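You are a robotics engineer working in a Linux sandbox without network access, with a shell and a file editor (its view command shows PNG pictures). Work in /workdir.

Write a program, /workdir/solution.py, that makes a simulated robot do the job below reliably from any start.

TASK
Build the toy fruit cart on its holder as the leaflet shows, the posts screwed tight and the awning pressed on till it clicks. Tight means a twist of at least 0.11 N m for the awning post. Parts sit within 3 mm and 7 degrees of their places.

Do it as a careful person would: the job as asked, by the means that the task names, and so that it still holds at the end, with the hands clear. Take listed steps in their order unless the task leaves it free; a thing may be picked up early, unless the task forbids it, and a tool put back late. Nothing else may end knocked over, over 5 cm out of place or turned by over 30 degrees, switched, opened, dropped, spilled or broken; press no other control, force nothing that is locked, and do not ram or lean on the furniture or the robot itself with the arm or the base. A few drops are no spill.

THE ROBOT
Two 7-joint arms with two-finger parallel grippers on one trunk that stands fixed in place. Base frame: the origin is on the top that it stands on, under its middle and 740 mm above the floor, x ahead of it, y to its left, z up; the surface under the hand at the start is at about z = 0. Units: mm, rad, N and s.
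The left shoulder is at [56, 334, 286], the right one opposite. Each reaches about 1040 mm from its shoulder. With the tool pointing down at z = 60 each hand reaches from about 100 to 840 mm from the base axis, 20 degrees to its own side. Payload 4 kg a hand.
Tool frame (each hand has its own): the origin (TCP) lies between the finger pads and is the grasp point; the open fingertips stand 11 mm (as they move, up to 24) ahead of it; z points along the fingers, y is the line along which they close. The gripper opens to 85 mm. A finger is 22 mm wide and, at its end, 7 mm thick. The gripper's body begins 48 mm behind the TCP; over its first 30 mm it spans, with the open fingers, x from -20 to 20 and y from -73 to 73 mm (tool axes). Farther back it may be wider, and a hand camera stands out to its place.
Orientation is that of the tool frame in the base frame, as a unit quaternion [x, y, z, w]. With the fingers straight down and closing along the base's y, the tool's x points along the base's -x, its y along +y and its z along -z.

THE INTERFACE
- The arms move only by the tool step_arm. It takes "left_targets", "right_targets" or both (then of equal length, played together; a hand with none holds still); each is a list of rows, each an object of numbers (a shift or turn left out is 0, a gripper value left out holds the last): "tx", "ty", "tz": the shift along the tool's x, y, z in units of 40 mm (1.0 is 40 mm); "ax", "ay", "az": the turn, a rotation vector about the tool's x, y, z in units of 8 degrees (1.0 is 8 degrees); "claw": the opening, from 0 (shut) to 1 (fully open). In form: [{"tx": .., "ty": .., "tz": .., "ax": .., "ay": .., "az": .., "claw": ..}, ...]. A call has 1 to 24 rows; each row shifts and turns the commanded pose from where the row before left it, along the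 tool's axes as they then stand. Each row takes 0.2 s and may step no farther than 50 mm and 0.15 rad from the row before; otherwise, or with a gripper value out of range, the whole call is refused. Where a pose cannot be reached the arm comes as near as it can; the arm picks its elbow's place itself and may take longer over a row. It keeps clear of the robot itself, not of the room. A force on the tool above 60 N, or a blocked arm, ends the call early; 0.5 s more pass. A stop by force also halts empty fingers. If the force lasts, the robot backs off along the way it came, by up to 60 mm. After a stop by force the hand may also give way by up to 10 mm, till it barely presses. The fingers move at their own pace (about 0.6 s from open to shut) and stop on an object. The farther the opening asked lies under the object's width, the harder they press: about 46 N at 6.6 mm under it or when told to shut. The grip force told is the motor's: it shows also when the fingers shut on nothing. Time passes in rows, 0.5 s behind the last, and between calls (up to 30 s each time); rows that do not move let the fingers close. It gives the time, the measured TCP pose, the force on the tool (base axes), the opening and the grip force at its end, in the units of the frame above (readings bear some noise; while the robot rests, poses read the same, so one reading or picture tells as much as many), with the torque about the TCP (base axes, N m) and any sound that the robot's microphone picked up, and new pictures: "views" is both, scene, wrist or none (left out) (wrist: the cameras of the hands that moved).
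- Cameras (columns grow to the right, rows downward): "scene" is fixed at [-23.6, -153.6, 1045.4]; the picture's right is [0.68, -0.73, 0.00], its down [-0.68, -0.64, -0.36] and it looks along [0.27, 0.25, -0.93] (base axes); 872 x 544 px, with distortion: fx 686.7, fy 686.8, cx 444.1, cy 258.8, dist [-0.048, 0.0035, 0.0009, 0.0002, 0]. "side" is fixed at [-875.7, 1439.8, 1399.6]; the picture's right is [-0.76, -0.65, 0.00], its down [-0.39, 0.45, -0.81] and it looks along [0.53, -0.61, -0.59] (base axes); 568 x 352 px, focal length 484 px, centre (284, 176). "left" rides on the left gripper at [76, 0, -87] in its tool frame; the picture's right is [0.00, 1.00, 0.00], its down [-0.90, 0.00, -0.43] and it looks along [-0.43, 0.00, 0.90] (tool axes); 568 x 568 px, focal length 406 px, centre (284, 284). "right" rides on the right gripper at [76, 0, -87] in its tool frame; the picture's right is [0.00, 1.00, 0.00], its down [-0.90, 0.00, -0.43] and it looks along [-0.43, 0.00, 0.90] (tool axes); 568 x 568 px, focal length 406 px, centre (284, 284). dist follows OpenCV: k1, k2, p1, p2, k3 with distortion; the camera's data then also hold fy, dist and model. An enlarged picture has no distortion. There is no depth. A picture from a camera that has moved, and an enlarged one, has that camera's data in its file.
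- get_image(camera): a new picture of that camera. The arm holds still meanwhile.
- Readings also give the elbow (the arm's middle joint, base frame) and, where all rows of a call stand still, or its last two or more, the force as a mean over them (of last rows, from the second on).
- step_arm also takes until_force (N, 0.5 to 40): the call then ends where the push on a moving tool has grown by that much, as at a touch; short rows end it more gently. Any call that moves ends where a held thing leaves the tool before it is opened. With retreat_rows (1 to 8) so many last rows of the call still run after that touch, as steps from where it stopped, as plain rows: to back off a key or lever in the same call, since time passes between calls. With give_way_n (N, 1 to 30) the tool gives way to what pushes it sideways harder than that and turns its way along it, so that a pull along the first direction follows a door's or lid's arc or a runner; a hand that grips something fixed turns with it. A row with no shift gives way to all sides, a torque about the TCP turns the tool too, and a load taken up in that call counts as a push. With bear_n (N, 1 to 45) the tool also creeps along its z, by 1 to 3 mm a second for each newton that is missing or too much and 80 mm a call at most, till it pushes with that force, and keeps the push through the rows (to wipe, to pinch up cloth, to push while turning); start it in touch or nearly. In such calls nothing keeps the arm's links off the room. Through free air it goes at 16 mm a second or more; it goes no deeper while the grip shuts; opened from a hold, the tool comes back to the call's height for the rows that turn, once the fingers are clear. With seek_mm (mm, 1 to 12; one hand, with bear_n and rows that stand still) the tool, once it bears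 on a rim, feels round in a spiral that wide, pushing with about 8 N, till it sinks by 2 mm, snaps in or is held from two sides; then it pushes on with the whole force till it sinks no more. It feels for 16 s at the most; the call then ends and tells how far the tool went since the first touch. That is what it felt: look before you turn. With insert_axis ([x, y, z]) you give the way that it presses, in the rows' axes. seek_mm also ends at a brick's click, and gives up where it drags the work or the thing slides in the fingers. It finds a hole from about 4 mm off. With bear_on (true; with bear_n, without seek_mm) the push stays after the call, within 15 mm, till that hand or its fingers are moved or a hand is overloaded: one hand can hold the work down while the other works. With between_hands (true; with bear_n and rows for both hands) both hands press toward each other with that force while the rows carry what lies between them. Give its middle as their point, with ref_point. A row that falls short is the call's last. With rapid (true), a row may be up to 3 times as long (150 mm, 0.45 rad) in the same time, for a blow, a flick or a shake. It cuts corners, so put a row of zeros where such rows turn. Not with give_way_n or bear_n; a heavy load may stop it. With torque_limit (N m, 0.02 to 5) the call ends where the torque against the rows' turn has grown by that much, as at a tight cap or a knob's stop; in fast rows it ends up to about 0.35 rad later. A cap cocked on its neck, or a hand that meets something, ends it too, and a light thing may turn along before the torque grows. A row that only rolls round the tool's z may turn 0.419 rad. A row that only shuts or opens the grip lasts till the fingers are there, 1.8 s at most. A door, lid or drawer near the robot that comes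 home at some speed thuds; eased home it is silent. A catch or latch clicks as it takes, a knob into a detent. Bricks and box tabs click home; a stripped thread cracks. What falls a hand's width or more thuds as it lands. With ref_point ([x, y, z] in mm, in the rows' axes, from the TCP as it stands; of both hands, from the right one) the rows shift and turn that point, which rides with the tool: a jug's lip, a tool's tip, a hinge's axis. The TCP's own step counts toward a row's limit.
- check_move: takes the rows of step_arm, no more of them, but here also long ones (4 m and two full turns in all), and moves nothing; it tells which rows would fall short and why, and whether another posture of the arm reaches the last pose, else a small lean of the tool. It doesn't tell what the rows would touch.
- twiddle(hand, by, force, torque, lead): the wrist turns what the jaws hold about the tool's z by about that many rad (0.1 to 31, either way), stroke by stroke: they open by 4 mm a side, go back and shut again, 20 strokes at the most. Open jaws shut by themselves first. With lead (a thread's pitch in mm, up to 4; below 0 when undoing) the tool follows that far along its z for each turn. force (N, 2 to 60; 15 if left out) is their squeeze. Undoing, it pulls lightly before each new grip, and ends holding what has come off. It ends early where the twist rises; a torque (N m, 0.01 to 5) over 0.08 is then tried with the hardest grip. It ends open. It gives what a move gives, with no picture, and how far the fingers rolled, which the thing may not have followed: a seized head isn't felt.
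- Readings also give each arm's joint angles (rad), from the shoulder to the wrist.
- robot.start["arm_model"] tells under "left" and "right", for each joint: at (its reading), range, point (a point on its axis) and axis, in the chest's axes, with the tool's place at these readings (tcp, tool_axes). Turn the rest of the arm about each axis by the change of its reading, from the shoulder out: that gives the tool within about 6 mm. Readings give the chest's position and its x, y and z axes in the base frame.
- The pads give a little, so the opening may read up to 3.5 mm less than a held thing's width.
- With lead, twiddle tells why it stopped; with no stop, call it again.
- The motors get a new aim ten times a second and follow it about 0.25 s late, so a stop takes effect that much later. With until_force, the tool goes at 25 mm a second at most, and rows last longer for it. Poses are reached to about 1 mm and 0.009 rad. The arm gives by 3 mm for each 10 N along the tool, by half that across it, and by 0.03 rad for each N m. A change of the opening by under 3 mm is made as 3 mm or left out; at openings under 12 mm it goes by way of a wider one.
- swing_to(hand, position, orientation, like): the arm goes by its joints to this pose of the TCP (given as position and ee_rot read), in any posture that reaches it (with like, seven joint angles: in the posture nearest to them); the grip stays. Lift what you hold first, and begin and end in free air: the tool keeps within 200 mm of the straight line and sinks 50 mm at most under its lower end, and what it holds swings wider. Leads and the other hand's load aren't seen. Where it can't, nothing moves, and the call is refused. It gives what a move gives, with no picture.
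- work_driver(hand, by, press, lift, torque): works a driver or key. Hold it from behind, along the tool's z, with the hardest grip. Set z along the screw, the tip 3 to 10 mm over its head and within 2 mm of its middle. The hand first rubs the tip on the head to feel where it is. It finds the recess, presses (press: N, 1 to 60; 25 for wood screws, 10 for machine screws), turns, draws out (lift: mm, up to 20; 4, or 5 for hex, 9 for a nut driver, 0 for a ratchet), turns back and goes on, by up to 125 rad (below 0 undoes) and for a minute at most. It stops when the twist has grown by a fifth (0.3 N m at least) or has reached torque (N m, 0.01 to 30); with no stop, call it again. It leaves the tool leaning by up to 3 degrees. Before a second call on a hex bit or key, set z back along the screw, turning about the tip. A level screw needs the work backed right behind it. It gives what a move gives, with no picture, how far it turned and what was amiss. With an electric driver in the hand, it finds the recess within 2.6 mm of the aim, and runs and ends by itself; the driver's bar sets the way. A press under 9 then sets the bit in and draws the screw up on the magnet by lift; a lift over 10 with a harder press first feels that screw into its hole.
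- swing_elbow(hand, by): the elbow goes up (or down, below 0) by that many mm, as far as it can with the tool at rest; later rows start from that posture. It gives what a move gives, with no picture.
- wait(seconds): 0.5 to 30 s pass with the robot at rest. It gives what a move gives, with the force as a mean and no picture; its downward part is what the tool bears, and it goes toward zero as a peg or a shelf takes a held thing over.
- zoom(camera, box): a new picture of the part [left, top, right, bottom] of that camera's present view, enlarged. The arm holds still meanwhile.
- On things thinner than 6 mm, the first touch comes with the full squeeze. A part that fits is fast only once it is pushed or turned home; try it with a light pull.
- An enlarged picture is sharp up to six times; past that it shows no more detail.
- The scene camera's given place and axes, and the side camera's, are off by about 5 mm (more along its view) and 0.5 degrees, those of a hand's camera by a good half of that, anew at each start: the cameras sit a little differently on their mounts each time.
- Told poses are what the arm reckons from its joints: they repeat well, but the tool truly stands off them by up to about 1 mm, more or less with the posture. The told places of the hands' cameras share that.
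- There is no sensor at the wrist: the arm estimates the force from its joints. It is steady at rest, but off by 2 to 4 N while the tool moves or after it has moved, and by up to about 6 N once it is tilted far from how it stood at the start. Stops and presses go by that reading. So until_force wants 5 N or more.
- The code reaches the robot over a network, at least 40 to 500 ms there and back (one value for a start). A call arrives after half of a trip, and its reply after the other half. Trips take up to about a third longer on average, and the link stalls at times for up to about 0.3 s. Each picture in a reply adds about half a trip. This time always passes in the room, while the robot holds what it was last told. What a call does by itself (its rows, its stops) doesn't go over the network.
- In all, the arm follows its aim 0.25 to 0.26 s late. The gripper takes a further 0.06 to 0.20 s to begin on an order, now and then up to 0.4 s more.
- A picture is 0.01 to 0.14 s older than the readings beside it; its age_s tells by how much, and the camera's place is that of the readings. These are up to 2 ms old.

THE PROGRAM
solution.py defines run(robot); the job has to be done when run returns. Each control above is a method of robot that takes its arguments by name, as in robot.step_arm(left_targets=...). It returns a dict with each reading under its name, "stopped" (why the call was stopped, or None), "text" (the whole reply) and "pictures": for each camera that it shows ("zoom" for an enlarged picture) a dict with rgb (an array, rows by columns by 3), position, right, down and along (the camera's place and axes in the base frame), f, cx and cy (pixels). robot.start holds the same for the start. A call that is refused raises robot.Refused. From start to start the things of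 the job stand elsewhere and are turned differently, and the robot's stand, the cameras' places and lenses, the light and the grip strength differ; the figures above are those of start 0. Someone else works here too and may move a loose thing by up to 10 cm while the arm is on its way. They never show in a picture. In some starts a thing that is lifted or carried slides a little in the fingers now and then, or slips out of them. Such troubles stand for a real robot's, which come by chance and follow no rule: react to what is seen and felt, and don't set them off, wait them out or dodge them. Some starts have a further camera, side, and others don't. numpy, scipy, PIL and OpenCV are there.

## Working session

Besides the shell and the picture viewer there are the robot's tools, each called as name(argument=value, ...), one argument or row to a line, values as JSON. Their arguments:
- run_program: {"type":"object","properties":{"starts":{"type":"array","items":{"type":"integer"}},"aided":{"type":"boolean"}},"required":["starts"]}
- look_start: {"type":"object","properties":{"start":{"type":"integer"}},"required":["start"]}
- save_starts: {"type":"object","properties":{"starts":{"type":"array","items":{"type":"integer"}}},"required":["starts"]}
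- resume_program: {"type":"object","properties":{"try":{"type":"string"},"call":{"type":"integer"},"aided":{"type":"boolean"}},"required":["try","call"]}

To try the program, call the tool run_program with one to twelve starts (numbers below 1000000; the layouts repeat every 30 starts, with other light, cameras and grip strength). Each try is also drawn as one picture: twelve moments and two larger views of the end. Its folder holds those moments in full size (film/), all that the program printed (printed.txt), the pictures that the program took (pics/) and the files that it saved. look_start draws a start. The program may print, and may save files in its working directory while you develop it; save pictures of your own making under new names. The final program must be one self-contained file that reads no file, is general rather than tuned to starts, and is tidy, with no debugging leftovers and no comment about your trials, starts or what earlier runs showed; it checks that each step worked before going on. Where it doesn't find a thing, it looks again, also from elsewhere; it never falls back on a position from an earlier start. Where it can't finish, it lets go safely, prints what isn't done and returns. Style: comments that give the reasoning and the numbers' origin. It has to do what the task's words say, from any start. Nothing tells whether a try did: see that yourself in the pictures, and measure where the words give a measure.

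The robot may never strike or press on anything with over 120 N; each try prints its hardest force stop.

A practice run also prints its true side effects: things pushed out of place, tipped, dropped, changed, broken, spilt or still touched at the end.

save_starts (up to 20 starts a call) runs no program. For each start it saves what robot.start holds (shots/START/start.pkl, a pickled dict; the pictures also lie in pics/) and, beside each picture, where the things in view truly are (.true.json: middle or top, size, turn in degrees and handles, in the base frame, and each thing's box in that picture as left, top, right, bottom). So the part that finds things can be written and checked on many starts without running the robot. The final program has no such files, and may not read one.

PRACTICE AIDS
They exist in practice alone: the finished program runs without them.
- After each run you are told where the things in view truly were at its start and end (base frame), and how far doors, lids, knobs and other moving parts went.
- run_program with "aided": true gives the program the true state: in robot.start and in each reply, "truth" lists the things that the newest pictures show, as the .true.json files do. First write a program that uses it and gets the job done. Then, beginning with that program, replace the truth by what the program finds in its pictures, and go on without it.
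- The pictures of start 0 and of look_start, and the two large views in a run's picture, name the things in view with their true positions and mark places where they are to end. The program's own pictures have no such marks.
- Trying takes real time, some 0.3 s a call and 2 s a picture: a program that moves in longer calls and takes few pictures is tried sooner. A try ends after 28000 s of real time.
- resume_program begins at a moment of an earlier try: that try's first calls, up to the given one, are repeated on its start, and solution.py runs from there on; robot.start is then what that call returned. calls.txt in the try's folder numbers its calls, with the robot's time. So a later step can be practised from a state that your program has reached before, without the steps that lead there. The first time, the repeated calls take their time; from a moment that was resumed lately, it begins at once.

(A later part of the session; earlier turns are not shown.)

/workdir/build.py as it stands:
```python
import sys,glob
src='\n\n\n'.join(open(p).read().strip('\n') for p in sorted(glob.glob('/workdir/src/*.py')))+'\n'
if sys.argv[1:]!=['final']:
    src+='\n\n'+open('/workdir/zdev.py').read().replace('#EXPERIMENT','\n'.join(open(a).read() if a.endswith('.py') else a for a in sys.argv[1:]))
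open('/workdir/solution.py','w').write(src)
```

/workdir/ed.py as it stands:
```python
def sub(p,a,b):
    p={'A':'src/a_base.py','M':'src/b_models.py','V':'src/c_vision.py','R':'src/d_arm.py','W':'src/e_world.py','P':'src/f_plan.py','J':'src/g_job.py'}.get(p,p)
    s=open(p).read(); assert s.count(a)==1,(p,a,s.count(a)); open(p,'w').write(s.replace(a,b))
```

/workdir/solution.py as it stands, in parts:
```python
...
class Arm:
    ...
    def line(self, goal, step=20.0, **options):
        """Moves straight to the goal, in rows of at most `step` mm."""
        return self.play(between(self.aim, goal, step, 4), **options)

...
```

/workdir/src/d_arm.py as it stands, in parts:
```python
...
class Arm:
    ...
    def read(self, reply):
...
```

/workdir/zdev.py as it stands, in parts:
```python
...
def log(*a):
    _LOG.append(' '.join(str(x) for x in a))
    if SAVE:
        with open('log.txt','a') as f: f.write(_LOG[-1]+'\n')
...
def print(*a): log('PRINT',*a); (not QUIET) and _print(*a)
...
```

```bash
cd /workdir && python3 -c "
from PIL import Image
a=[Image.open(f'runs/060_start350/pics/{n}_right.png') for n in (346,348)]
m=Image.new('RGB',(1136,568)); [m.paste(x,(568*i,0)) for i,x in enumerate(a)]; m.save('v/m.png')"; cat lg.sh; W=200 ./lg.sh 060_start354 138 190 | head -90
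```

```text
#!/bin/bash
# lg.sh run from-call [to-call]
awk -v a="$2" -v b="${3:-99999}" '/^#/{n=substr($1,2)+0} n>=a && n<=b' runs/$1/log.txt | sed 's/step_arm //; s/{.views.: .wrist.}/V/; s/stopped in row/row/; s/until_force/uf/; s/ (left hand)//; s/ (right hand)//' | if [ -z "$M" ]; then sed 's/ M\[[^]]*\]//'; else cat; fi | cut -c1-${W:-170}
#138 left n1  t=387 [345.5 109.9 148.0 y-91.0 t0.4] w24.5 F[-1.5  0.7 -0.5]  
#139 twiddle left n0 {'by': 9, 'force': 15, 'lead': 1.25, 'torque': 0.2} t=389 [345.4 110.0 147.9 y-91.0 t0.4] w0.0 F[-1.5  0.8 -0.6] the jaws are shut, and hold nothing fingers rolled: 0.0 | strokes:
#140 left n1  t=390 [345.6 109.8 148.0 y-90.3 t0.1] w0.0 F[-1.9  0.4 -1.4]  
#141 twiddle left n0 {'by': 9, 'force': 15, 'lead': 1.25, 'torque': 0.2} t=393 [345.4 109.9 147.9 y-90.3 t0.2] w0.0 F[-1.9  0.4 -1.4] the jaws are shut, and hold nothing fingers rolled: 0.0 | strokes:
#142 left n1  t=394 [345.2 110.7 147.9 y-91.0 t0.2] w0.0 F[-1.3 -0.3 -0.9]  
#143 twiddle left n0 {'by': 9, 'force': 15, 'lead': 1.25, 'torque': 0.2} t=396 [345.3 110.7 148.0 y-90.9 t0.2] w0.0 F[-1.3 -0.3 -0.8] the jaws are shut, and hold nothing fingers rolled: 0.0 | strokes:
#144 left n1  t=397 [345.7 109.8 147.7 y-91.5 t0.3] w0.0 F[-0.9 -0.3 -1.6]  
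#145 twiddle left n0 {'by': 9, 'force': 15, 'lead': 1.25, 'torque': 0.2} t=399 [345.8 109.9 147.6 y-91.5 t0.3] w0.0 F[-0.8 -0.4 -1.5] the jaws are shut, and hold nothing fingers rolled: 0.0 | strokes:
#146 left n1  t=400 [345.4 110.6 147.9 y-91.0 t0.2] w0.0 F[-0.6  0.1 -1.1]  
#147 twiddle left n0 {'by': 9, 'force': 15, 'lead': 1.25, 'torque': 0.2} t=403 [345.4 110.7 147.9 y-91.0 t0.2] w0.0 F[-0.6  0.2 -1. ] the jaws are shut, and hold nothing fingers rolled: 0.0 | strokes:
#148 left n1  t=404 [345.6 110.1 147.6 y-90.4 t0.4] w0.0 F[ 0.   0.9 -0.4]  
#149 twiddle left n0 {'by': 9, 'force': 15, 'lead': 1.25, 'torque': 0.2} t=406 [345.6 109.9 147.8 y-90.4 t0.4] w0.0 F[ 0.   0.9 -0.4] the jaws are shut, and hold nothing fingers rolled: 0.0 | strokes:
#150 left n1  t=407 [345.3 110.9 147.8 y-90.9 t0.4] w0.0 F[-0.9  0.9 -0.8]  
#151 twiddle left n0 {'by': 9, 'force': 15, 'lead': 1.25, 'torque': 0.2} t=409 [345.2 110.8 147.8 y-90.9 t0.4] w0.0 F[-0.9  0.9 -0.8] the jaws are shut, and hold nothing fingers rolled: 0.0 | strokes:
#152 left n1  t=410 [345.6 109.7 147.8 y-91.0 t0.2] w0.0 F[-1.2  1.4 -0.5]  
#153 twiddle left n0 {'by': 9, 'force': 15, 'lead': 1.25, 'torque': 0.2} t=413 [345.6 109.8 147.7 y-90.9 t0.2] w0.0 F[-1.3  1.4 -0.4] the jaws are shut, and hold nothing fingers rolled: 0.0 | strokes:
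#154 left n1  t=414 [345.1 110.8 147.6 y-90.9 t0.2] w0.0 F[-0.9  0.5 -0.3]  
#155 twiddle left n0 {'by': 9, 'force': 15, 'lead': 1.25, 'torque': 0.2} t=416 [345.2 110.7 147.7 y-90.9 t0.2] w0.0 F[-0.8  0.5 -0.2] the jaws are shut, and hold nothing fingers rolled: 0.0 | strokes:
#156 left n1  t=417 [345.2 110.7 147.7 y-90.9 t0.2] w19.9 F[-0.9  0.4 -0.3]  
#157 left n2  t=418 [345.8 110.9 155.7 y-90.9 t0.2] w19.9 F[-1.8  1.2 -0.3]  
#158 left n5 V t=420 [346.0 110.6 212.0 y-90.9 t0.2] w19.9 F[-1.9  0.4 -1.5]  
   sits_right post [346.7 106.8 41.5 y-90.4 t0.8] d[ 1.89 -1.94 -0.47 -0.47  0.36  0.27] share 0.28 score 19.42 fit74
!! TROUBLE the post is not home
PRINT Trouble: the post is not home
== find_again post[346.7 106.8 41.5 y-90.4 t0.8]
== find_near post[346.7 106.8 41.5 y-90.4 t0.8] 
#159 left n24  t=426 [315.5 94.8 230.4 y104.0 t0.2] w85.0 F[-0.9  1.2  0.1]  
#160 left n14 V t=430 [298.6 88.3 230.6 y14.3 t0.2] w85.0 F[-0.6  1.   0.1]  
#161 left n20 V t=434 [388.1 75.3 230.5 y142.0 t0.2] w85.0 F[-1.9  0.6  0.3]  
#162 left n20 V t=440 [353.5 159.0 229.8 y-90.0 t0.2] w85.0 F[-1.2 -0.4 -0.7]  
   anyhow post [347.0 92.0 55.4 y0.2 t89.8] d[ 0.17 -1.84  0.48  0.73 -0.02 -0.12] share 0.69 score 205.47 fit75
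   anyhow post [346.9 91.9 55.5 y-179.4 t89.7] d[ 0.17  0.86  0.08 -1.14  0.49 -0.08] share 0.68 score 211.21 fit76
   anyhow post [347.0 91.9 55.4 y-0.4 t89.8] d[-0.41 -2.42  0.48 -0.17 -0.58 -0.23] share 0.70 score 207.32 fit77
   anyhow post [346.5 -14.5 55.3 y-0.6 t89.9] d[ 0.18  0.49  0.41  0.38 -0.32 -0.12] share 0.35 score 109.46 fit78
   anyhow post [346.5 -14.5 55.3 y179.4 t89.9] d[ 0.18  0.49  0.41  0.38 -0.32 -0.12] share 0.35 score 109.46 fit79
   anyhow post [347.0 92.0 55.4 y-179.8 t89.8] d[ 0.17 -1.84  0.48  0.73 -0.02 -0.12] share 0.69 score 205.47 fit80
   anyhow post [347.0 92.0 55.4 y-0.4 t89.8] d[ 0.17 -1.84  0.48  0.73 -0.02 -0.12] share 0.69 score 205.47 fit81
   flat post [369.9 69.7 10.8 y60.0 t90.0] d[0. 0. 0. 0. 0. 0.] share 0.00 score 0.00 fit82
   flat post [351.5 74.3 10.8 y72.0 t90.0] d[ 0. -0.  0.  0.  0. -0.] share 0.00 score 0.00 fit83
   flat post [336.4 76.7 10.8 y84.0 t90.0] d[ 0. -0.  0.  0. -0. -0.] share 0.00 score 0.00 fit84
   find_near post [346.7 104.5 42.3 y-90.8 t2.5] d[ 0.49 -0.71  0.7  -1.66  0.45 -0.33] share 0.05 score 15.21 fit85
== inspect
#163 left n19 V t=447 [406.2 28.1 137.0 y179.3 t0.5] w85.0 F[-0.5 -0.1 -0.8]   cpu3
#164 left n24  t=453 [295.5 27.3 141.9 y20.8 t0.5] w85.0 F[-1.2  0.2 -0.1]  
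#165 left n7 V t=455 [281.4 29.6 137.0 y-0.6 t0.5] w85.0 F[-1.3 -0.8  1.7]  
   see_cart guide [344.4 30.0 17.0 y-90.9 t0.1] d[ 0.55  0.02  0.99  0.06  0.12 -0.85] share 0.80 score 374.38 fit86
   sits_right deck [344.5 30.0 38.0 y89.1 t0.1] d[-0.01  0.03  0.04 -0.   -0.07  0.01] share 0.92 score 313.31 fit87
== fit 5
== move_aside post[346.9 91.9 55.5 y-90.2 t89.7] post
== take post[346.9 91.9 55.5 y-90.2 t89.7] left lean-40 pitch90 flip0 ((0, 0, 35), 4, 0, 16) o30
#166 left n8  t=469 [317.7 45.3 119.9 y48.7 t22.7] w29.7 F[-2.3 -0.6  0.6]   cpu12
#167 left n8  t=472 [346.6 42.1 108.9 y89.9 t40.3] w29.7 F[-1.5  0.8  1.4]  
#168 swing_elbow left n0 {'by': 16.841342478372894} t=474 [346.6 41.7 109.4 y89.8 t40.2] w29.7 F[-0.8  0.5  0.5]  
#169 left n2 V t=475 [347.1 41.0 109.1 y89.8 t40.0] w29.7 F[-1.8  0.2  0.9]  
   sight post [347.3 92.2 55.0 y-134.1 t89.7] d[ 0.45  0.26 -0.56  0.03 -0.27  0.05] share 0.61 score 68.89 fit88
#170 left n1  t=476 [347.5 42.0 96.4 y89.9 t40.0] w29.7 F[-1.7  0.4  1.5]  
#171 left n6 {'uf': 10} t=478 [346.7 41.4 75.8 y89.9 t40.0] w29.7 F[-1.3  0.7  1.6]  
#172 left n1  t=479 [346.8 41.4 75.9 y89.3 t40.0] w15.7 F[-1.7  0.6  1.9]  
#173 left n5  t=481 [347.0 41.4 95.0 y89.3 t40.0] w15.7 F[-2.4 -0.5 -2. ]  
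== set_down 
#174 left n8  t=484 [309.5 30.0 118.7 y135.9 t42.5] w15.7 F[0.  0.7 1.5]  
#175 swing_elbow left n0 {'by': 15.776124658381377} t=485 [309.5 29.8 118.6 y136.4 t42.5] w15.7 F[-0.8  1.1  0.1]  
#176 left n8  t=487 [261.8 20.4 118.6 y170.2 t46.7] w15.7 F[-0.9  0.6  1.4]  
#177 swing_elbow left n0 {'by': 20.943619054107558} t=489 [262.0 20.3 118.6 y170.2 t46.6] w15.7 F[-1.2  0.6  0.7]  
#178 left n8  t=492 [225.3 15.2 121.0 y-136.6 t50.1] w15.7 F[0.4 1.5 1.5]  
#179 left n4 V t=494 [225.1 14.6 70.6 y-136.3 t50.4] w15.7 F[-0.3  1.3  1.4]  
   see_load post [240.1 29.9 20.1 y-135.7 t0.3] d[ 0.23 -0.01  0.    0.06  0.03  0.24] share 0.86 score 59.83 fit89
   swung post [240.2 29.9 20.5 y-135.7 t0.4] d[ 0.41  0.05 -0.25  0.09  0.21  0.21] share 0.88 score 61.24 fit90
#180 left n12 {'uf': 6} t=497 [225.0 14.6 51.3 y-136.4 t50.3] w15.7 F[-2.   2.1  2.4] row 12: TOUCH 
#181 left n1  t=498 [225.0 14.6 51.3 y-136.4 t50.3] w25.5 F[-1.9  2.1  2. ]  
#182 left n2  t=500 [225.0 14.3 59.8 y-136.3 t50.2] w25.5 F[-2.   1.8  1. ]  
#183 left n8 V t=502 [225.2 15.3 159.4 y-136.3 t50.2] w25.5 F[-1.2  1.9  0.7]  
   sight post [239.7 29.9 -0.0 y-135.4 t0.1] d[-0.19  0.04 -0.    0.02  0.13  0.53] share 0.98 score 45.22 fit91
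== fit 5
== take post[239.7 29.9 -0.0 y-135.4 t0.1] left lean0 pitch0 flip0 ((0, 0, 84), 12, 0, 16) o30
#184 left n8  t=505 [234.7 40.7 169.1 y-136.3 t12.3] w30.4 F[-1.2 -0.1 -0.5]  
#185 left n6 V t=507 [240.3 30.4 157.1 y-135.2 t0.2] w30.4 F[-1.9  0.6  0.3]  
   sight post [239.0 28.8 -0.1 y-134.8 t0.2] d[-0.58 -0.99 -0.09 -0.04  0.15  0.54] share 1.00 score 91.18 fit92
#186 left n1  t=508 [239.6 29.2 144.9 y-135.2 t0.2] w30.4 F[-1.1  0.   0. ]  
#187 left n13 {'uf': 10} t=511 [239.1 29.6 95.6 y-135.2 t0.2] w30.4 F[-1.3 -0.1  0.8]  
#188 left n1  t=513 [239.2 29.5 95.8 y-135.2 t0.2] w15.7 F[-1.4 -0.1  1.1]  
#189 left n5  t=514 [239.5 28.7 114.1 y-135.2 t0.2] w15.7 F[-1.7 -0.2 -0.4]  
== aim post left lean0 pitch0 flip0 ((0, 0, 84), 12, 0, 16) o30
#190 left n13 V t=518 [310.9 110.2 173.6 y-91.1 t0.3] w15.7 F[-0.8 -0.6  1.2]  
   see_load post [310.5 110.6 77.8 y-91.2 t0.5] d[-0.05 -0.49 -0.07 -0.19  0.27 -0.04] share 0.76 score 51.56 fit93
   swung post [310.6 111.0 78.9 y-91.2 t0.2] d[ 0.91 -0.49 -1.2  -0.2  -0.1  -0.03] share 0.75 score 51.98 fit94
   see_cart guide [344.5 29.6 16.4 y-90.8 t0.4] d[ 0.44 -0.25  0.36 -0.24 -0.26 -0.74] share 0.76 score 130.44 fit95
```

View /workdir/v/m.png

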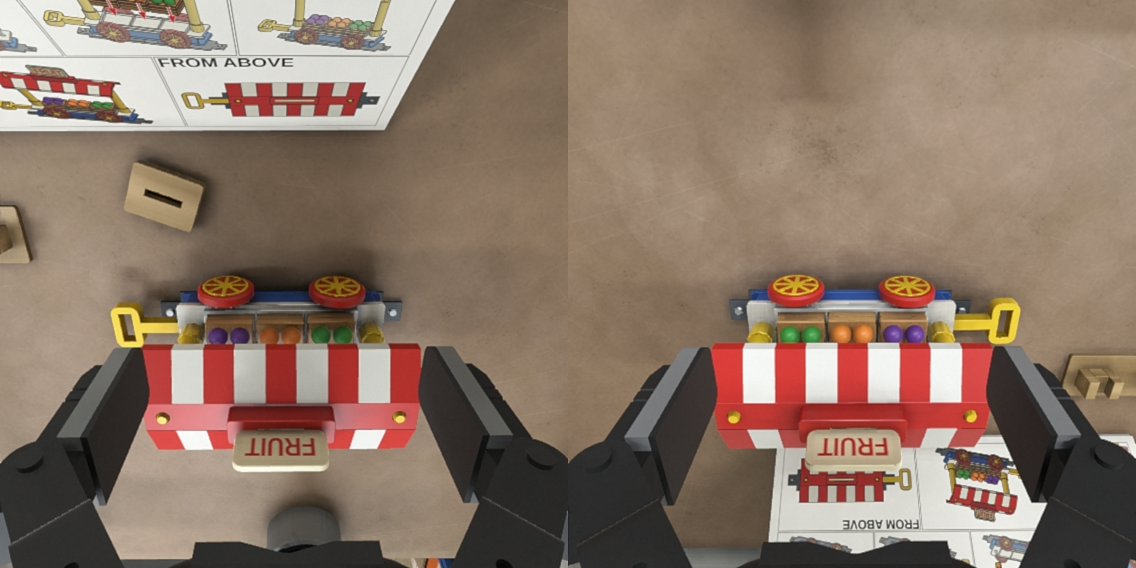

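```bash
cd /workdir && W=220 ./lg.sh 060_start354 120 139 | head -50; for d in 341 346 347 353; do echo $d; awk '/^== insert post/{f=1} f&&/^#/{print; if(/twiddle/){f=0; print ""}}' runs/060_start$d/log.txt | sed 's/ M\[[^]]*\]//; s/step_arm //' | cut -c1-190; done
```

```text
#120 left n13 {'uf': 6} t=347 [345.0 38.9 58.3 y89.4 t0.8] w57.7 F[-1.5 -0.9  1.8] row 13: TOUCH 
#121 get_image left n0 {'camera': 'left'}
   see_load deck [344.4 28.9 38.2 y89.2 t0.8] d[-0.33  0.06 -0.1  -0.06 -0.08 -0.06] share 0.45 score 170.46 fit53
   swung deck [344.4 29.1 38.3 y89.2 t0.7] d[-0.51  0.05 -0.15 -0.02 -0.01 -0.06] share 0.46 score 171.62 fit54
   swung deck [344.5 29.2 37.5 y89.2 t6.0] d[-1.27 -0.11 -0.38 -0.11  6.1  -0.22] share 0.20 score 93.90 fit55
   swung deck [344.4 32.4 34.4 y88.7 t25.1] d[-0.  0. -0.  0.  0. -0.] share 0.00 score 0.00 fit56
   swung deck [344.4 35.4 33.1 y88.4 t40.1] d[-0.  0.  0. -0. -0. -0.] share 0.00 score 0.00 fit57
   swung deck [344.4 38.5 32.6 y87.8 t55.1] d[ 0.  0.  0.  0. -0.  0.] share 0.00 score 0.00 fit58
   swung deck [344.5 41.7 32.9 y86.5 t70.1] d[-0.  0. -0.  0.  0.  0.] share 0.00 score 0.00 fit59
   swung deck [344.5 28.0 37.7 y88.9 t4.8] d[ 1.74 -0.07  1.36  0.16 -7.2   0.31] share 0.25 score 106.97 fit60
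   swung deck [344.4 26.4 35.9 y89.1 t16.5] d[ 2.66 -0.01  5.51  0.14 -8.48  0.19] share 0.24 score 65.42 fit61
   swung deck [344.5 30.0 39.2 y90.0 t34.1] d[-2.08  0.04  5.91 -0.02 -5.86 -0.39] share 0.03 score 35.80 fit62
   swung deck [344.5 27.2 46.8 y90.2 t57.8] d[-0.12  0.    3.25  0.02  2.83 -0.03] share 0.02 score 2.99 fit63
   swung deck [344.8 37.1 51.2 y91.0 t63.0] d[-7.32 -0.17 -0.17 -0.4  -6.94  0.31] share 0.26 score 7.44 fit64
#122 left n1  t=349 [345.0 38.9 58.2 y89.4 t0.8] w61.6 F[-1.2 -1.3  0.6]  
#123 left n2  t=350 [345.0 39.2 66.2 y89.4 t0.8] w61.6 F[-1.4 -0.5 -1.6]  
#124 left n4 V t=352 [344.8 39.1 97.5 y89.4 t0.8] w61.6 F[-1.5 -0.4 -0.4]  
   sits_right deck [344.7 29.0 37.5 y89.2 t0.1] d[ 0.51 -0.37  0.14 -0.07 -0.63 -0.06] share 0.65 score 215.51 fit65
== fit 5
== take post[404.6 -183.8 0.0 y-16.5 t0.0] left lean0 pitch0 flip0 ((0, 0, 84), 12, 0, 16) o30
#125 left n20 V t=357 [405.9 -183.1 157.5 y-16.4 t0.2] w29.7 F[-2.5  0.5  0.9]  
   sight post [404.8 -180.9 0.3 y-20.5 t0.2] d[ 0.3   2.96  0.32 -0.06  0.14 -4.03] share 1.00 score 103.23 fit66
#126 left n1  t=359 [404.9 -180.7 145.7 y-16.4 t0.2] w29.7 F[-1.1 -0.2  0. ]  
#127 left n13 {'uf': 10} t=362 [405.2 -181.2 95.2 y-16.4 t0.2] w29.7 F[-0.3 -0.5  0.3]  
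#128 left n1  t=363 [405.3 -181.2 95.7 y-16.4 t0.2] w16.1 F[-0.2 -0.4  0.7]  
#129 left n5  t=365 [405.0 -181.6 114.6 y-16.4 t0.2] w16.1 F[-0.8 -1.  -1. ]  
== aim post left lean0 pitch0 flip0 ((0, 0, 84), 12, 0, 16) o30
#130 left n24  t=371 [412.7 -16.2 165.9 y137.3 t0.4] w16.1 F[-1.2  0.1 -0.5]  
#131 left n22 V t=377 [380.3 109.0 172.6 y-90.5 t1.0] w16.1 F[-1.3  0.2 -1.5]  
   see_load post [378.7 109.1 77.4 y-90.4 t0.7] d[-0.58 -0.27 -0.16 -0.21  0.05 -0.15] share 0.87 score 58.72 fit67
   swung post [378.7 109.2 77.6 y-90.5 t0.7] d[-0.45 -0.3  -0.38 -0.18 -0.02 -0.07] share 0.86 score 58.53 fit68
   see_cart guide [344.1 29.1 16.3 y-90.7 t0.2] d[ 0.17 -0.81  0.34 -0.25 -0.02 -0.64] share 0.74 score 137.02 fit69
#132 left n3  t=379 [345.2 109.9 171.9 y-90.5 t0.5] w16.1 F[-1.1  0.8 -0.8]  
#133 left n4 {'uf': 12, 'views': 'wrist'} t=380 [345.7 109.6 159.3 y-91.0 t0.6] w16.1 F[-0.8  0.  -0.3]  
   see_load post [345.4 108.5 64.1 y-90.9 t0.5] d[-0.07  0.22  0.01  0.11 -0.16 -0.03] share 0.96 score 60.31 fit70
   swung post [345.4 108.4 63.8 y-90.9 t0.4] d[-0.27  0.26  0.27  0.12 -0.07 -0.01] share 0.94 score 59.85 fit71
#134 left n2  t=382 [346.1 109.7 155.7 y-91.0 t0.6] w16.1 F[-1.8  0.5  0.3]  
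== insert post  
#135 left n11 {'uf': 6} t=384 [345.7 109.9 147.9 y-90.9 t0.2] w16.1 F[-2.   0.4  1.1] row 6: TOUCH 
#136 get_image left n0 {'camera': 'left'}
   see_load post [345.5 110.3 52.9 y-90.7 t0.8] d[-0.45  0.03 -0.19  0.04  0.74 -0.11] share 0.89 score 53.70 fit72
   swung post [345.5 110.4 52.9 y-90.8 t0.9] d[-0.74  0.06 -0.2   0.04  0.86 -0.02] share 0.89 score 56.89 fit73
== screw 
#137 left n1  t=386 [345.6 109.7 148.2 y-90.9 t0.1] w24.5 F[-2.   0.7 -0.2]  
#138 left n1  t=387 [345.5 109.9 148.0 y-91.0 t0.4] w24.5 F[-1.5  0.7 -0.5]  
#139 twiddle left n0 {'by': 9, 'force': 15, 'lead': 1.25, 'torque': 0.2} t=389 [345.4 110.0 147.9 y-91.0 t0.4] w0.0 F[-1.5  0.8 -0.6] the jaws are shut, and hold nothing fingers rolled: 0.0 | strokes: 0
341
#134 right n11 {'until_force': 6} t=364 [345.8 110.4 142.1 y-90.1 t0.2] w15.6 F[0.6 0.7 1. ] stopped in row 11 (right hand): TOUCH 
#135 get_image right n0 {'camera': 'right'}
#136 right n1  t=366 [345.8 109.9 142.0 y-90.2 t0.1] w23.2 F[1.8 0.1 1.2]  
#137 right n1  t=366 [345.5 110.8 142.2 y-90.2 t0.1] w23.2 F[1.1 0.2 0.6]  
#138 twiddle right n0 {'by': 9, 'force': 15, 'lead': 1.25, 'torque': 0.2} t=401 [344.7 109.7 140.1 y114.3 t0.5] w24.4 F[ 0.6 -0.4  0.1]  fingers rolled: 9.006 | strokes: 4

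#159 right n11 {'until_force': 6} t=534 [345.5 -48.8 142.6 y90.7 t0.2] w15.6 F[1.4 0.2 2.4] stopped in row 9 (right hand): TOUCH 
#160 get_image right n0 {'camera': 'right'}
#161 right n1  t=536 [345.5 -48.9 142.6 y90.3 t0.3] w23.2 F[1.1 0.9 2.5]  
#162 right n1  t=537 [346.5 -48.9 142.7 y90.3 t0.3] w23.2 F[0.8 1.5 1.7]  
#163 twiddle right n0 {'by': 9, 'force': 15, 'lead': 1.25, 'torque': 0.2} t=583 [344.5 -49.7 141.4 y114.7 t0.6] w24.4 F[2.3 0.2 1. ]  fingers rolled: 9.006 | strokes: 5

346
#135 right n11 {'until_force': 6} t=380 [345.6 11.1 142.6 y-90.5 t0.6] w15.6 F[ 2.4 -0.2  0.4] stopped in row 10 (right hand): TOUCH 
#136 get_image right n0 {'camera': 'right'}
#137 right n1  t=382 [345.4 10.7 142.2 y-90.5 t0.1] w23.6 F[ 2.2  0.  -0.2]  
#138 right n1  t=383 [345.0 8.6 141.9 y-90.5 t0.1] w23.6 F[2.1 0.6 0.5]  
#139 twiddle right n0 {'by': 9, 'force': 15, 'lead': 1.25, 'torque': 0.2} t=418 [346.1 8.6 140.6 y114.2 t0.1] w24.5 F[ 1.7 -0.5  0.6]  fingers rolled: 9.006 | strokes: 4

#161 right n11 {'until_force': 6} t=548 [345.2 -149.0 143.7 y89.6 t0.3] w16.0 F[ 2.5 -1.1  0.8] stopped in row 10 (right hand): TOUCH 
#162 get_image right n0 {'camera': 'right'}
#163 right n1  t=550 [345.4 -148.9 143.7 y89.7 t0.3] w24.5 F[ 2.6 -0.9  0.2]  
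#164 right n1  t=551 [345.0 -150.9 143.5 y89.7 t0.2] w24.5 F[ 2.2 -0.5 -0.2]  
#165 twiddle right n0 {'by': 9, 'force': 15, 'lead': 1.25, 'torque': 0.2} t=597 [346.8 -150.2 142.4 y114.3 t0.7] w24.5 F[ 2.4 -1.   0.8]  fingers rolled: 9.006 | strokes: 5

347
#136 left n11 {'until_force': 6} t=355 [342.7 109.1 144.3 y-89.4 t0.2] w15.5 F[1.7 0.2 3.2] stopped in row 9 (left hand): TOUCH 
#137 get_image left n0 {'camera': 'left'}
#138 left n1  t=357 [342.8 108.2 144.0 y-89.4 t0.2] w23.7 F[1.7 0.4 2.9]  
#139 left n1  t=358 [342.9 109.2 144.1 y-89.4 t0.2] w23.7 F[1.5 1.1 2.8]  
#140 twiddle left n0 {'by': 9, 'force': 15, 'lead': 1.25, 'torque': 0.2} t=392 [343.9 110.7 143.1 y115.1 t0.0] w24.4 F[ 1.5 -0.6 -0.4]  fingers rolled: 9.006 | strokes: 4

#165 right n11 {'until_force': 6} t=527 [345.0 -50.8 143.5 y90.2 t0.2] w15.5 F[-1.3 -1.4  0.2] stopped in row 9 (right hand): TOUCH 
#166 get_image right n0 {'camera': 'right'}
#167 right n1  t=529 [345.1 -50.8 143.5 y90.2 t0.2] w24.4 F[-1.2 -1.3 -0.2]  
#168 right n1  t=530 [346.3 -49.7 143.4 y90.2 t0.2] w24.4 F[-0.7 -2.  -1.2]  
#169 twiddle right n0 {'by': 9, 'force': 15, 'lead': 1.25, 'torque': 0.2} t=575 [344.7 -50.0 142.2 y114.4 t0.2] w24.4 F[ 0.4 -1.1 -1. ]  fingers rolled: 9.006 | strokes: 5

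353
#134 left n11 {'until_force': 6} t=360 [346.6 109.6 142.6 y-91.1 t0.2] w16.0 F[-0.3  1.2  2. ] stopped in row 10 (left hand): TOUCH 
#135 get_image left n0 {'camera': 'left'}
#136 left n1  t=361 [346.5 109.6 142.6 y-91.1 t0.2] w24.4 F[-0.3  1.1  1.4]  
#137 left n1  t=362 [346.5 109.6 142.6 y-91.1 t0.2] w24.4 F[-0.3  1.   1.3]  
#138 twiddle left n0 {'by': 9, 'force': 15, 'lead': 1.25, 'torque': 0.2} t=397 [346.8 110.3 140.4 y113.1 t0.6] w24.4 F[0.3 0.  1.8]  fingers rolled: 9.006 | strokes: 4

#164 right n11 {'until_force': 6} t=540 [345.6 -50.3 142.4 y89.5 t0.7] w16.0 F[ 0.7 -0.9  0.2] stopped in row 9 (right hand): TOUCH 
#165 get_image right n0 {'camera': 'right'}
#166 right n1  t=542 [345.7 -50.4 142.3 y89.5 t1.1] w24.4 F[ 1.1 -2.  -1.4]  
#167 right n1  t=542 [344.3 -49.8 142.1 y89.5 t0.2] w24.4 F[-0.3 -0.9 -2.4]  
#168 twiddle right n0 {'by': 9, 'force': 15, 'lead': 1.25, 'torque': 0.2} t=589 [343.3 -50.4 141.0 y113.7 t0.6] w24.4 F[-0.1 -1.6 -0.6]  fingers rolled: 9.006 | strokes: 5
```

```bash
cd /workdir && python3 - <<'E'
import glob,re,numpy as np
for name,nxt in (('post','== screw'),('awning','== press')):
    out=[]
    for p in sorted(glob.glob('runs/0[4-6]*/log.txt')):
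        L=open(p).read().split('\n')
        for i,l in enumerate(L):
            if l.startswith(nxt):
                j=i
                while j>0 and not L[j].startswith('== '+'insert') and not L[j].startswith('== take'): j-=1
                if not L[j].startswith('== insert'): continue
                seg=L[j:i]
                z=[float(re.search(r'\[\S+ \S+ (\S+) y',s).group(1)) for s in seg if s.startswith('   see_load '+name)]
                rows=[re.search(r'row (\d+)',s).group(1) if 'row' in s else '-' for s in seg if 'until_force' in s]
                k=i
                while not L[k].startswith('   sits_right') and k<len(L)-1: k+=1
                m=re.search(r'\[\S+ \S+ (\S+) y',L[k])
                empty=any('hold nothing' in s for s in L[i:k])
                if z: out.append((z[-1],p[5:-8],','.join(rows),m and m.group(1),empty))
    z=np.array([o[0] for o in out]); print(name,len(z),np.percentile(z,[0,5,50,90,95,99,100]))
    for o in sorted(out)[-10:]: print('  ',o)
E
```

```text
post 117 [45.9   46.3   47.2   47.84  48.44  52.224 52.9  ]
   (48.1, '040_start215', '10', '41.5', False)
   (48.1, '048_start302', '9', '41.9', False)
   (48.4, '048_start300', '10', '42.5', False)
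   (48.4, '060_start352', '10', '41.3', False)
   (48.6, '041_start241', '9', '42.2', False)
   (48.6, '053_start313', '9', '42.3', False)
   (48.6, '060_start347', '9', '42.5', False)
   (49.2, '040_start214', '9', '40.6', False)
   (52.8, '040_start223', '6', '42.0', False)
   (52.9, '060_start354', '6', '41.5', True)
awning 60 [129.2   129.2   129.5   129.8   129.8   133.025 134.5  ]
   (129.7, '053_start322', '8', '128.0', False)
   (129.7, '058_start342', '8', '128.3', False)
   (129.7, '060_start348', '8', '128.4', False)
   (129.8, '040_start210', '7', '128.4', False)
   (129.8, '041_start240', '8', '128.3', False)
   (129.8, '053_start313', '8', '128.6', False)
   (129.8, '058_start346', '8', '128.3', False)
   (129.8, '060_start354', '8', '128.4', False)
   (132.0, '053_start314', '4', '128.8', False)
   (134.5, '040_start214', '5,4,7', '127.7', False)
```

```bash
cd /workdir && python3 - <<'E'
import glob,re,numpy as np
zof=lambda s: float(re.search(r't=\d+ \[\S+ \S+ (\S+) y',s).group(1))
for name,top in (('post',18),('awning',13)):
    out=[]
    for p in sorted(glob.glob('runs/0[4-6]*/log.txt')):
        L=open(p).read().split('\n')
        for i,l in enumerate(L):
            if l.startswith('== insert '+name):
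                j=i-1
                while not L[j].startswith('#'): j-=1
                k=i+1; zs=[]
                while L[k].startswith('#') and 'until_force' in L[k]: zs.append(round(zof(L[k])-zof(L[j])+top,1)); k+=1
                if zs: out.append((zs[-1],p[5:-8],zs))
    z=np.array([o[0] for o in out]); print(name,len(z),np.percentile(z,[0,5,50,90,95,99,100]))
    for o in sorted(out)[-8:]: print('  ',o)
E
grep -n "FASTENED" src/*.py
```

```text
post 117 [ 3.9    4.1    5.     5.84   6.46   9.752 10.3  ]
   (6.2, '060_start347', [6.2])
   (6.4, '060_start347', [6.4])
   (6.7, '048_start300', [6.7])
   (7.0, '048_start302', [7.0])
   (7.3, '040_start214', [7.3])
   (7.4, '041_start241', [7.4])
   (10.2, '060_start354', [10.2])
   (10.3, '040_start223', [10.3])
awning 60 [1.2   1.595 2.45  3.11  3.505 6.032 9.1  ]
   (3.1, '053_start316', [3.1])
   (3.1, '053_start317', [3.1])
   (3.2, '053_start312', [3.2])
   (3.4, '053_start318', [3.4])
   (3.5, '040_start210', [3.5])
   (3.6, '058_start346', [3.6])
   (3.9, '053_start314', [3.9])
   (9.1, '040_start214', [9.3, 9.1])
src/f_plan.py:26:FASTENED = ("post", "awning")       # these are turned or pressed home, along the tool's own axis
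src/f_plan.py:178:        if tilt(grip @ DOWN) > (12 if thing.name in FASTENED else SLANT):
src/g_job.py:435:        arm, slack = self.arm, step.entry - 3 if step.name in FASTENED else 2.5
src/g_job.py:503:        started = [thing for thing in loose if step.name in FASTENED and self.in_place(thing, step, step.entry - 5)]
src/g_job.py:513:        fast = step.name not in FASTENED or (self.screw(goal) if step.name == "post" else self.press(hold.tool(goal)))
src/g_job.py:547:        shut = max([thing.step + (thing.name in FASTENED) for thing in fitted if thing.name in LIDS + FASTENED] + [0])
src/g_job.py:599:                    if STEPS[number].name == thing.name not in FASTENED and self.in_place(thing, STEPS[number]):
```

```bash
cd /workdir && python3 - <<'E'
from ed import sub
sub('P','''FASTENED = ("post", "awning")       # these are turned or pressed home, along the tool's own axis
LIDS = ("deck", "awning")           # these shut the earlier parts in
''','''# These are turned or pressed home, along the tool's own axis. Till then they rest up to so far above their
# seats: a post on the start of its thread, the awning on its catch. Let go any higher, a post may topple.
FASTENED = {"post": 8.5, "awning": 7.0}
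LIDS = ("deck", "awning")       # these shut the earlier parts in
''')
sub('J','''self.arm, step.entry - 3 if step.name in FASTENED else 2.5''','''self.arm, FASTENED.get(step.name, 2.5)''')
sub('J','''        shut = max([thing.step + (thing.name in FASTENED) for thing in fitted if thing.name in LIDS + FASTENED] + [0])
''','''        shut = max((thing.step + (thing.name in FASTENED) for thing in fitted if thing.name in (*LIDS, *FASTENED)),
                   default=0)
''')
sub('J','''            if stops == 2:
                break
''','''            if stops == 2 or arm.opening < 3:       # tight, or no longer between the fingers
                break
''')
sub('J','''ADRIFT = 2.1    # mm across the cart: with 1 mm along it and 0.5 mm of doubt, that is near the task's 3 mm
''','''ADRIFT = 1.5    # mm across the cart; the rest of the task's 3 mm is left for play along it and errors of measuring
''')
sub('J','''"""Pushes back a wheel set or the handle that is not far short of 3 mm off. Tells whether there was one.
''','''"""Pushes a wheel set or the handle back into line, if one is adrift. Tells whether it did.
''')
sub('J','''ROUNDS = 80     # and so do so many attempts at steps: twelve are needed, and a few to clear the way
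''','''ROUNDS = 80     # and so do so many attempts at steps: twelve are needed, and a few to clear the way or true up
''')
sub('A','''the errors of arm and camera cancel), lowered by touch, and measured once more after it is let go. What was
moved or dropped is searched for, set upright if need be, and taken anew.
''','''the errors of arm and camera cancel), lowered by touch, and measured once more after it is let go. What was
moved or dropped is searched for, set upright if need be, and taken anew; what has strayed within its play on
the cart is pushed back into line.
''')
E
python3 build.py final && awk 'length>120{print FILENAME": "FNR}' solution.py; python3 -m pyflakes solution.py 2>&1 | head; python3 - <<'E'
import ast,re
src=open('/workdir/solution.py').read(); t=ast.parse(src)
names=set()
for n in ast.walk(t):
    if isinstance(n,(ast.FunctionDef,ast.ClassDef)): names.add(n.name)
for n in t.body:
    if isinstance(n,ast.Assign):
        for x in ast.walk(n.targets[0]):
            if isinstance(x,ast.Name): names.add(x.id)
print('used once:',[n for n in names if len(re.findall(r'\b'+n+r'\b',src))<2])
print(len(src.split('\n')),'lines')
print([l for l in src.split('\n') if re.search(r'open\(|pickle|truth|trial|start \d|debug|\bruns?\b',l)])
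E
cp solution.py final_v3.py; md5sum solution.py
```

```text
python3.13: No module named pyflakes
used once: ['run']
2188 lines
['    def votes(self, place, trials):', '        """How well the picture supports each row of `trials`, where place(row) is the model\'s pose."""', '        columns = np.clip(2 * trials @ slopes + worth.shape[1] / 2, 0, worth.shape[1] - 1).astype(int)', '            trials = np.zeros((21 ** 3, 6))', '            trials[:, loosest] = list(product(np.linspace(-1.3, 1.3, 21), repeat=3))', '            likely = np.exp(-0.05 * np.square(trials).sum(1))', '            x = sigma * trials[np.argmax(likely * sum(edges.votes(place, sigma * trials) for edges in sets))]', '        def in_the_open(pose):', '            out, back = way(arm.aim, in_the_open(arm.aim)), way(in_the_open(goal), goal)', 'def run(robot):']
e025b3ab22ab01c6bbecbadb6712653c  solution.py
```

```bash
cd /workdir && grep -n "#" solution.py | sed 's/^\([0-9]*\):.*# /\1 /' | cut -c1-130 | head -120
```

```text
25 ---------------------------------------------------------------- poses
26 A pose is a 4 x 4 matrix. Lengths are in mm, angles in degrees unless a name says otherwise.
85 the tool's fingers straight down, closing along the base's y
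93 ---------------------------------------------------------------- solids
234 ---------------------------------------------------------------- the kit
235 Sizes were fitted to close-up pictures of the parts; as the edges are bevelled, heights come out
236 up to a millimetre short. Each part's frame has x along the cart (the handle end is at -x) and
237 z up from its underside; a wheel set's is in the middle of its axle.
339 ---------------------------------------------------------------- the gripper
358 Palm, wrist, the box on its back, the camera with its bracket, and the wrist's own camera housing.
363 The robot's mast: its foot, the bracket on it, and the pole that leans back.
367 An arm's base with its shoulder; and the upper arm, which stands upright while that arm is parked.
372 The robot refuses to bring a hand within about 8 mm of that base: plans keep 12 mm off.
376 ---------------------------------------------------------------- pictures
378 How each colour looks beside the table's brown: ln(red / green), ln(blue / green) and
379 ln(brightness), then the spread of the two ratios and that of the brightness.
390 What else a paint may look like: with the light full on it, and in the shade.
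432 an overexposed red may truly be any higher
493 ---------------------------------------------------------------- measuring a thing by its edges
508 an edge seen end-on has no normal
519 Other things hide some of the points, and lend their paint to the background of others.
577 a millimetre, in the half pixels of `worth`
616 of the outline's points, that the pictures bear out
617 the same, as a share of those that should show
618 how many edges of any kind match, and how closely: tells rival poses apart
666 At first each view finds the thing by itself, as they do not agree yet.
668 of the mount, and of a thing on the table
684 ---------------------------------------------------------------- searching the table
769 ---------------------------------------------------------------- searching for what has fallen
812 A known thing may hide this one, or may be what shows its colours: such pixels have no say.
818 paints over lettering
906 ---------------------------------------------------------------- an arm
929 in free air: the leaflet is 265 mm tall
930 from the camera's told place to its true one
931 the thing in the fingers
932 its pose in the tool frame
935 where the motors' present orders take the tool, on average
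952 -- reach
959 an arm that is all but straight is clumsy
1011 -- moves
1022 lets the arm come to rest, as the picture is older than the readings
1029 Rows are relative, so that errors would add up. But the joints stick, which scatters each
1030 single reading by 0.3 mm: after a short move only a part of the miss is believed.
1080 ---------------------------------------------------------------- what is where
1082 The things to find, in the order of the search: how many there are, and after how many degrees each looks the same.
1083 Large and plain things come first, as they hide or mimic the others.
1089 Turns about the upright after which a thing looks nearly the same, but would not fit.
1101 the number of the leaflet's step, once it is fitted
1102 it is not where `pose` says, though probably near
1103 the holds that came to nothing where it now lies
1104 where it was put down before; if it has to move on, that spot was no good
1105 how often it was pushed back into line on the cart
1131 the table's corners
1216 The carton is nearly the table's colour, and must not be imagined where something else stands.
1222 ---------------------------------------------------------------- the leaflet's steps
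1226 in the cart's frame, which is that of the chassis
1227 how far above its place the part first meets the cart
1228 the parts that it goes into, and is aimed by
1229 how far to the side the part has to be held for these to show
1230 how far its rim hangs below the face that meets the cart
1247 These are turned or pressed home, along the tool's own axis. Till then they rest up to so far above their
1248 seats: a post on the start of its thread, the awning on its catch. Let go any higher, a post may topple.
1250 these shut the earlier parts in
1252 Turns about the upright that leave a part as it is, where these are not 0 and 180 degrees.
1255 The parts that keep some play across the cart. For each: the spot at which it is pushed, its half width there,
1256 and how far that spot goes for each mm that the part's middle does (the handle swings about its eye).
1259 The room that the finished cart takes up, down to the table.
1270 ---------------------------------------------------------------- ways to hold the parts
1273 between the faces that the pads press on, in the part's frame
1274 how far the fingertips reach beyond that
1275 at 0 the fingers close along the part's y
1278 enough to fit the part with; else it serves only to move it
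1279 at 90 the fingers close along the part's z
1286 The fingertips stay above the wheels that flank the deck.
1289 A wheel set is best held by one wheel, as its rest flanks the sleeve. The sign is held by its
1290 ends, so that it faces the camera.
1306 Besides upright, the ways in which a part that fell over can be laid on the table.
1312 degrees that the hand may lean: a part on its side is righted from +45 to -45
1314 mm that the fingers open to let go: the cart leaves little room
1321 0 or 180: on which side the camera is
1322 about the fingers' closing line
1323 the same, by as much as the part has fallen over
1406 The camera looks towards the tool's -x: the middle of the cart should lie that way.
1436 Spots on its upper side, from the middle outward: drawn from there it turns least.
1458 The table counts too: the tool dips on its way from one lean to another.
1478 A load goes as low as it can, where a slip does least harm. An empty hand goes over the height of a post.
1500 Where the hand has no room to roll on its way, it goes out into the open for that.
1507 The arm lags behind its aim; a row at rest keeps it from cutting the corner.
1512 ---------------------------------------------------------------- the job
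1514 How far off a pose may be, as three shifts and three turns.
1518 the pads fix a part along their closing line, but it can slide between them
1519 it has not moved, but the arm's own error changes with its posture
1523 The share of a thing's outline that has to show for a fit to be believed: on the bare table, and between
1524 the fingers or on the cart, where shade and glare spoil many edges. A wrong pose gets about 0.15 by chance.
1527 Where a part that met a rim is tried next, in mm from its aim, along and across the cart.
1530 mm across the cart; the rest of the task's 3 mm is left for play along it and errors of measuring
1531 so many troubles end the job
1532 and so do so many attempts at steps: twelve are needed, and a few to clear the way or true up
1541 the arm at work; the other one is parked
1542 the cart's frame, as the hand at work last saw it
1543 something went wrong since the cart was last inspected
1544 the steps that were still to do then
1546 -- getting about
1584 The elbow drifts most while the hand leans far, so that such a way is gone piece by piece.
1605 The camera stands 76 mm out and looks 25 degrees inward.
1628 -- finding things
1681 it may not have gone far
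1685 A flat part's outline also fits upside down, sunk in the table; and an all but hidden pose proves nothing.
1721 The sign's printed border mimics its edges; only its true outline counts as proof.
1751 it cannot be lower than its seat, though it may seem so
1761 -- taking and putting down
1791 The pads have centred it between them and squared it up.
1884 a second look may show it otherwise
1902 -- fitting
1910 it passes over the cart even if it slides down in the fingers
1947 the handle goes over the stud first
1954 The force reading is noisy, so that one stop alone proves nothing.
1960 Its eye has 0.5 mm of play on the square boss, and a miss would tip the cart before it is felt.
1973 the strokes drift off the axis
1974 tight, or no longer between the fingers
```

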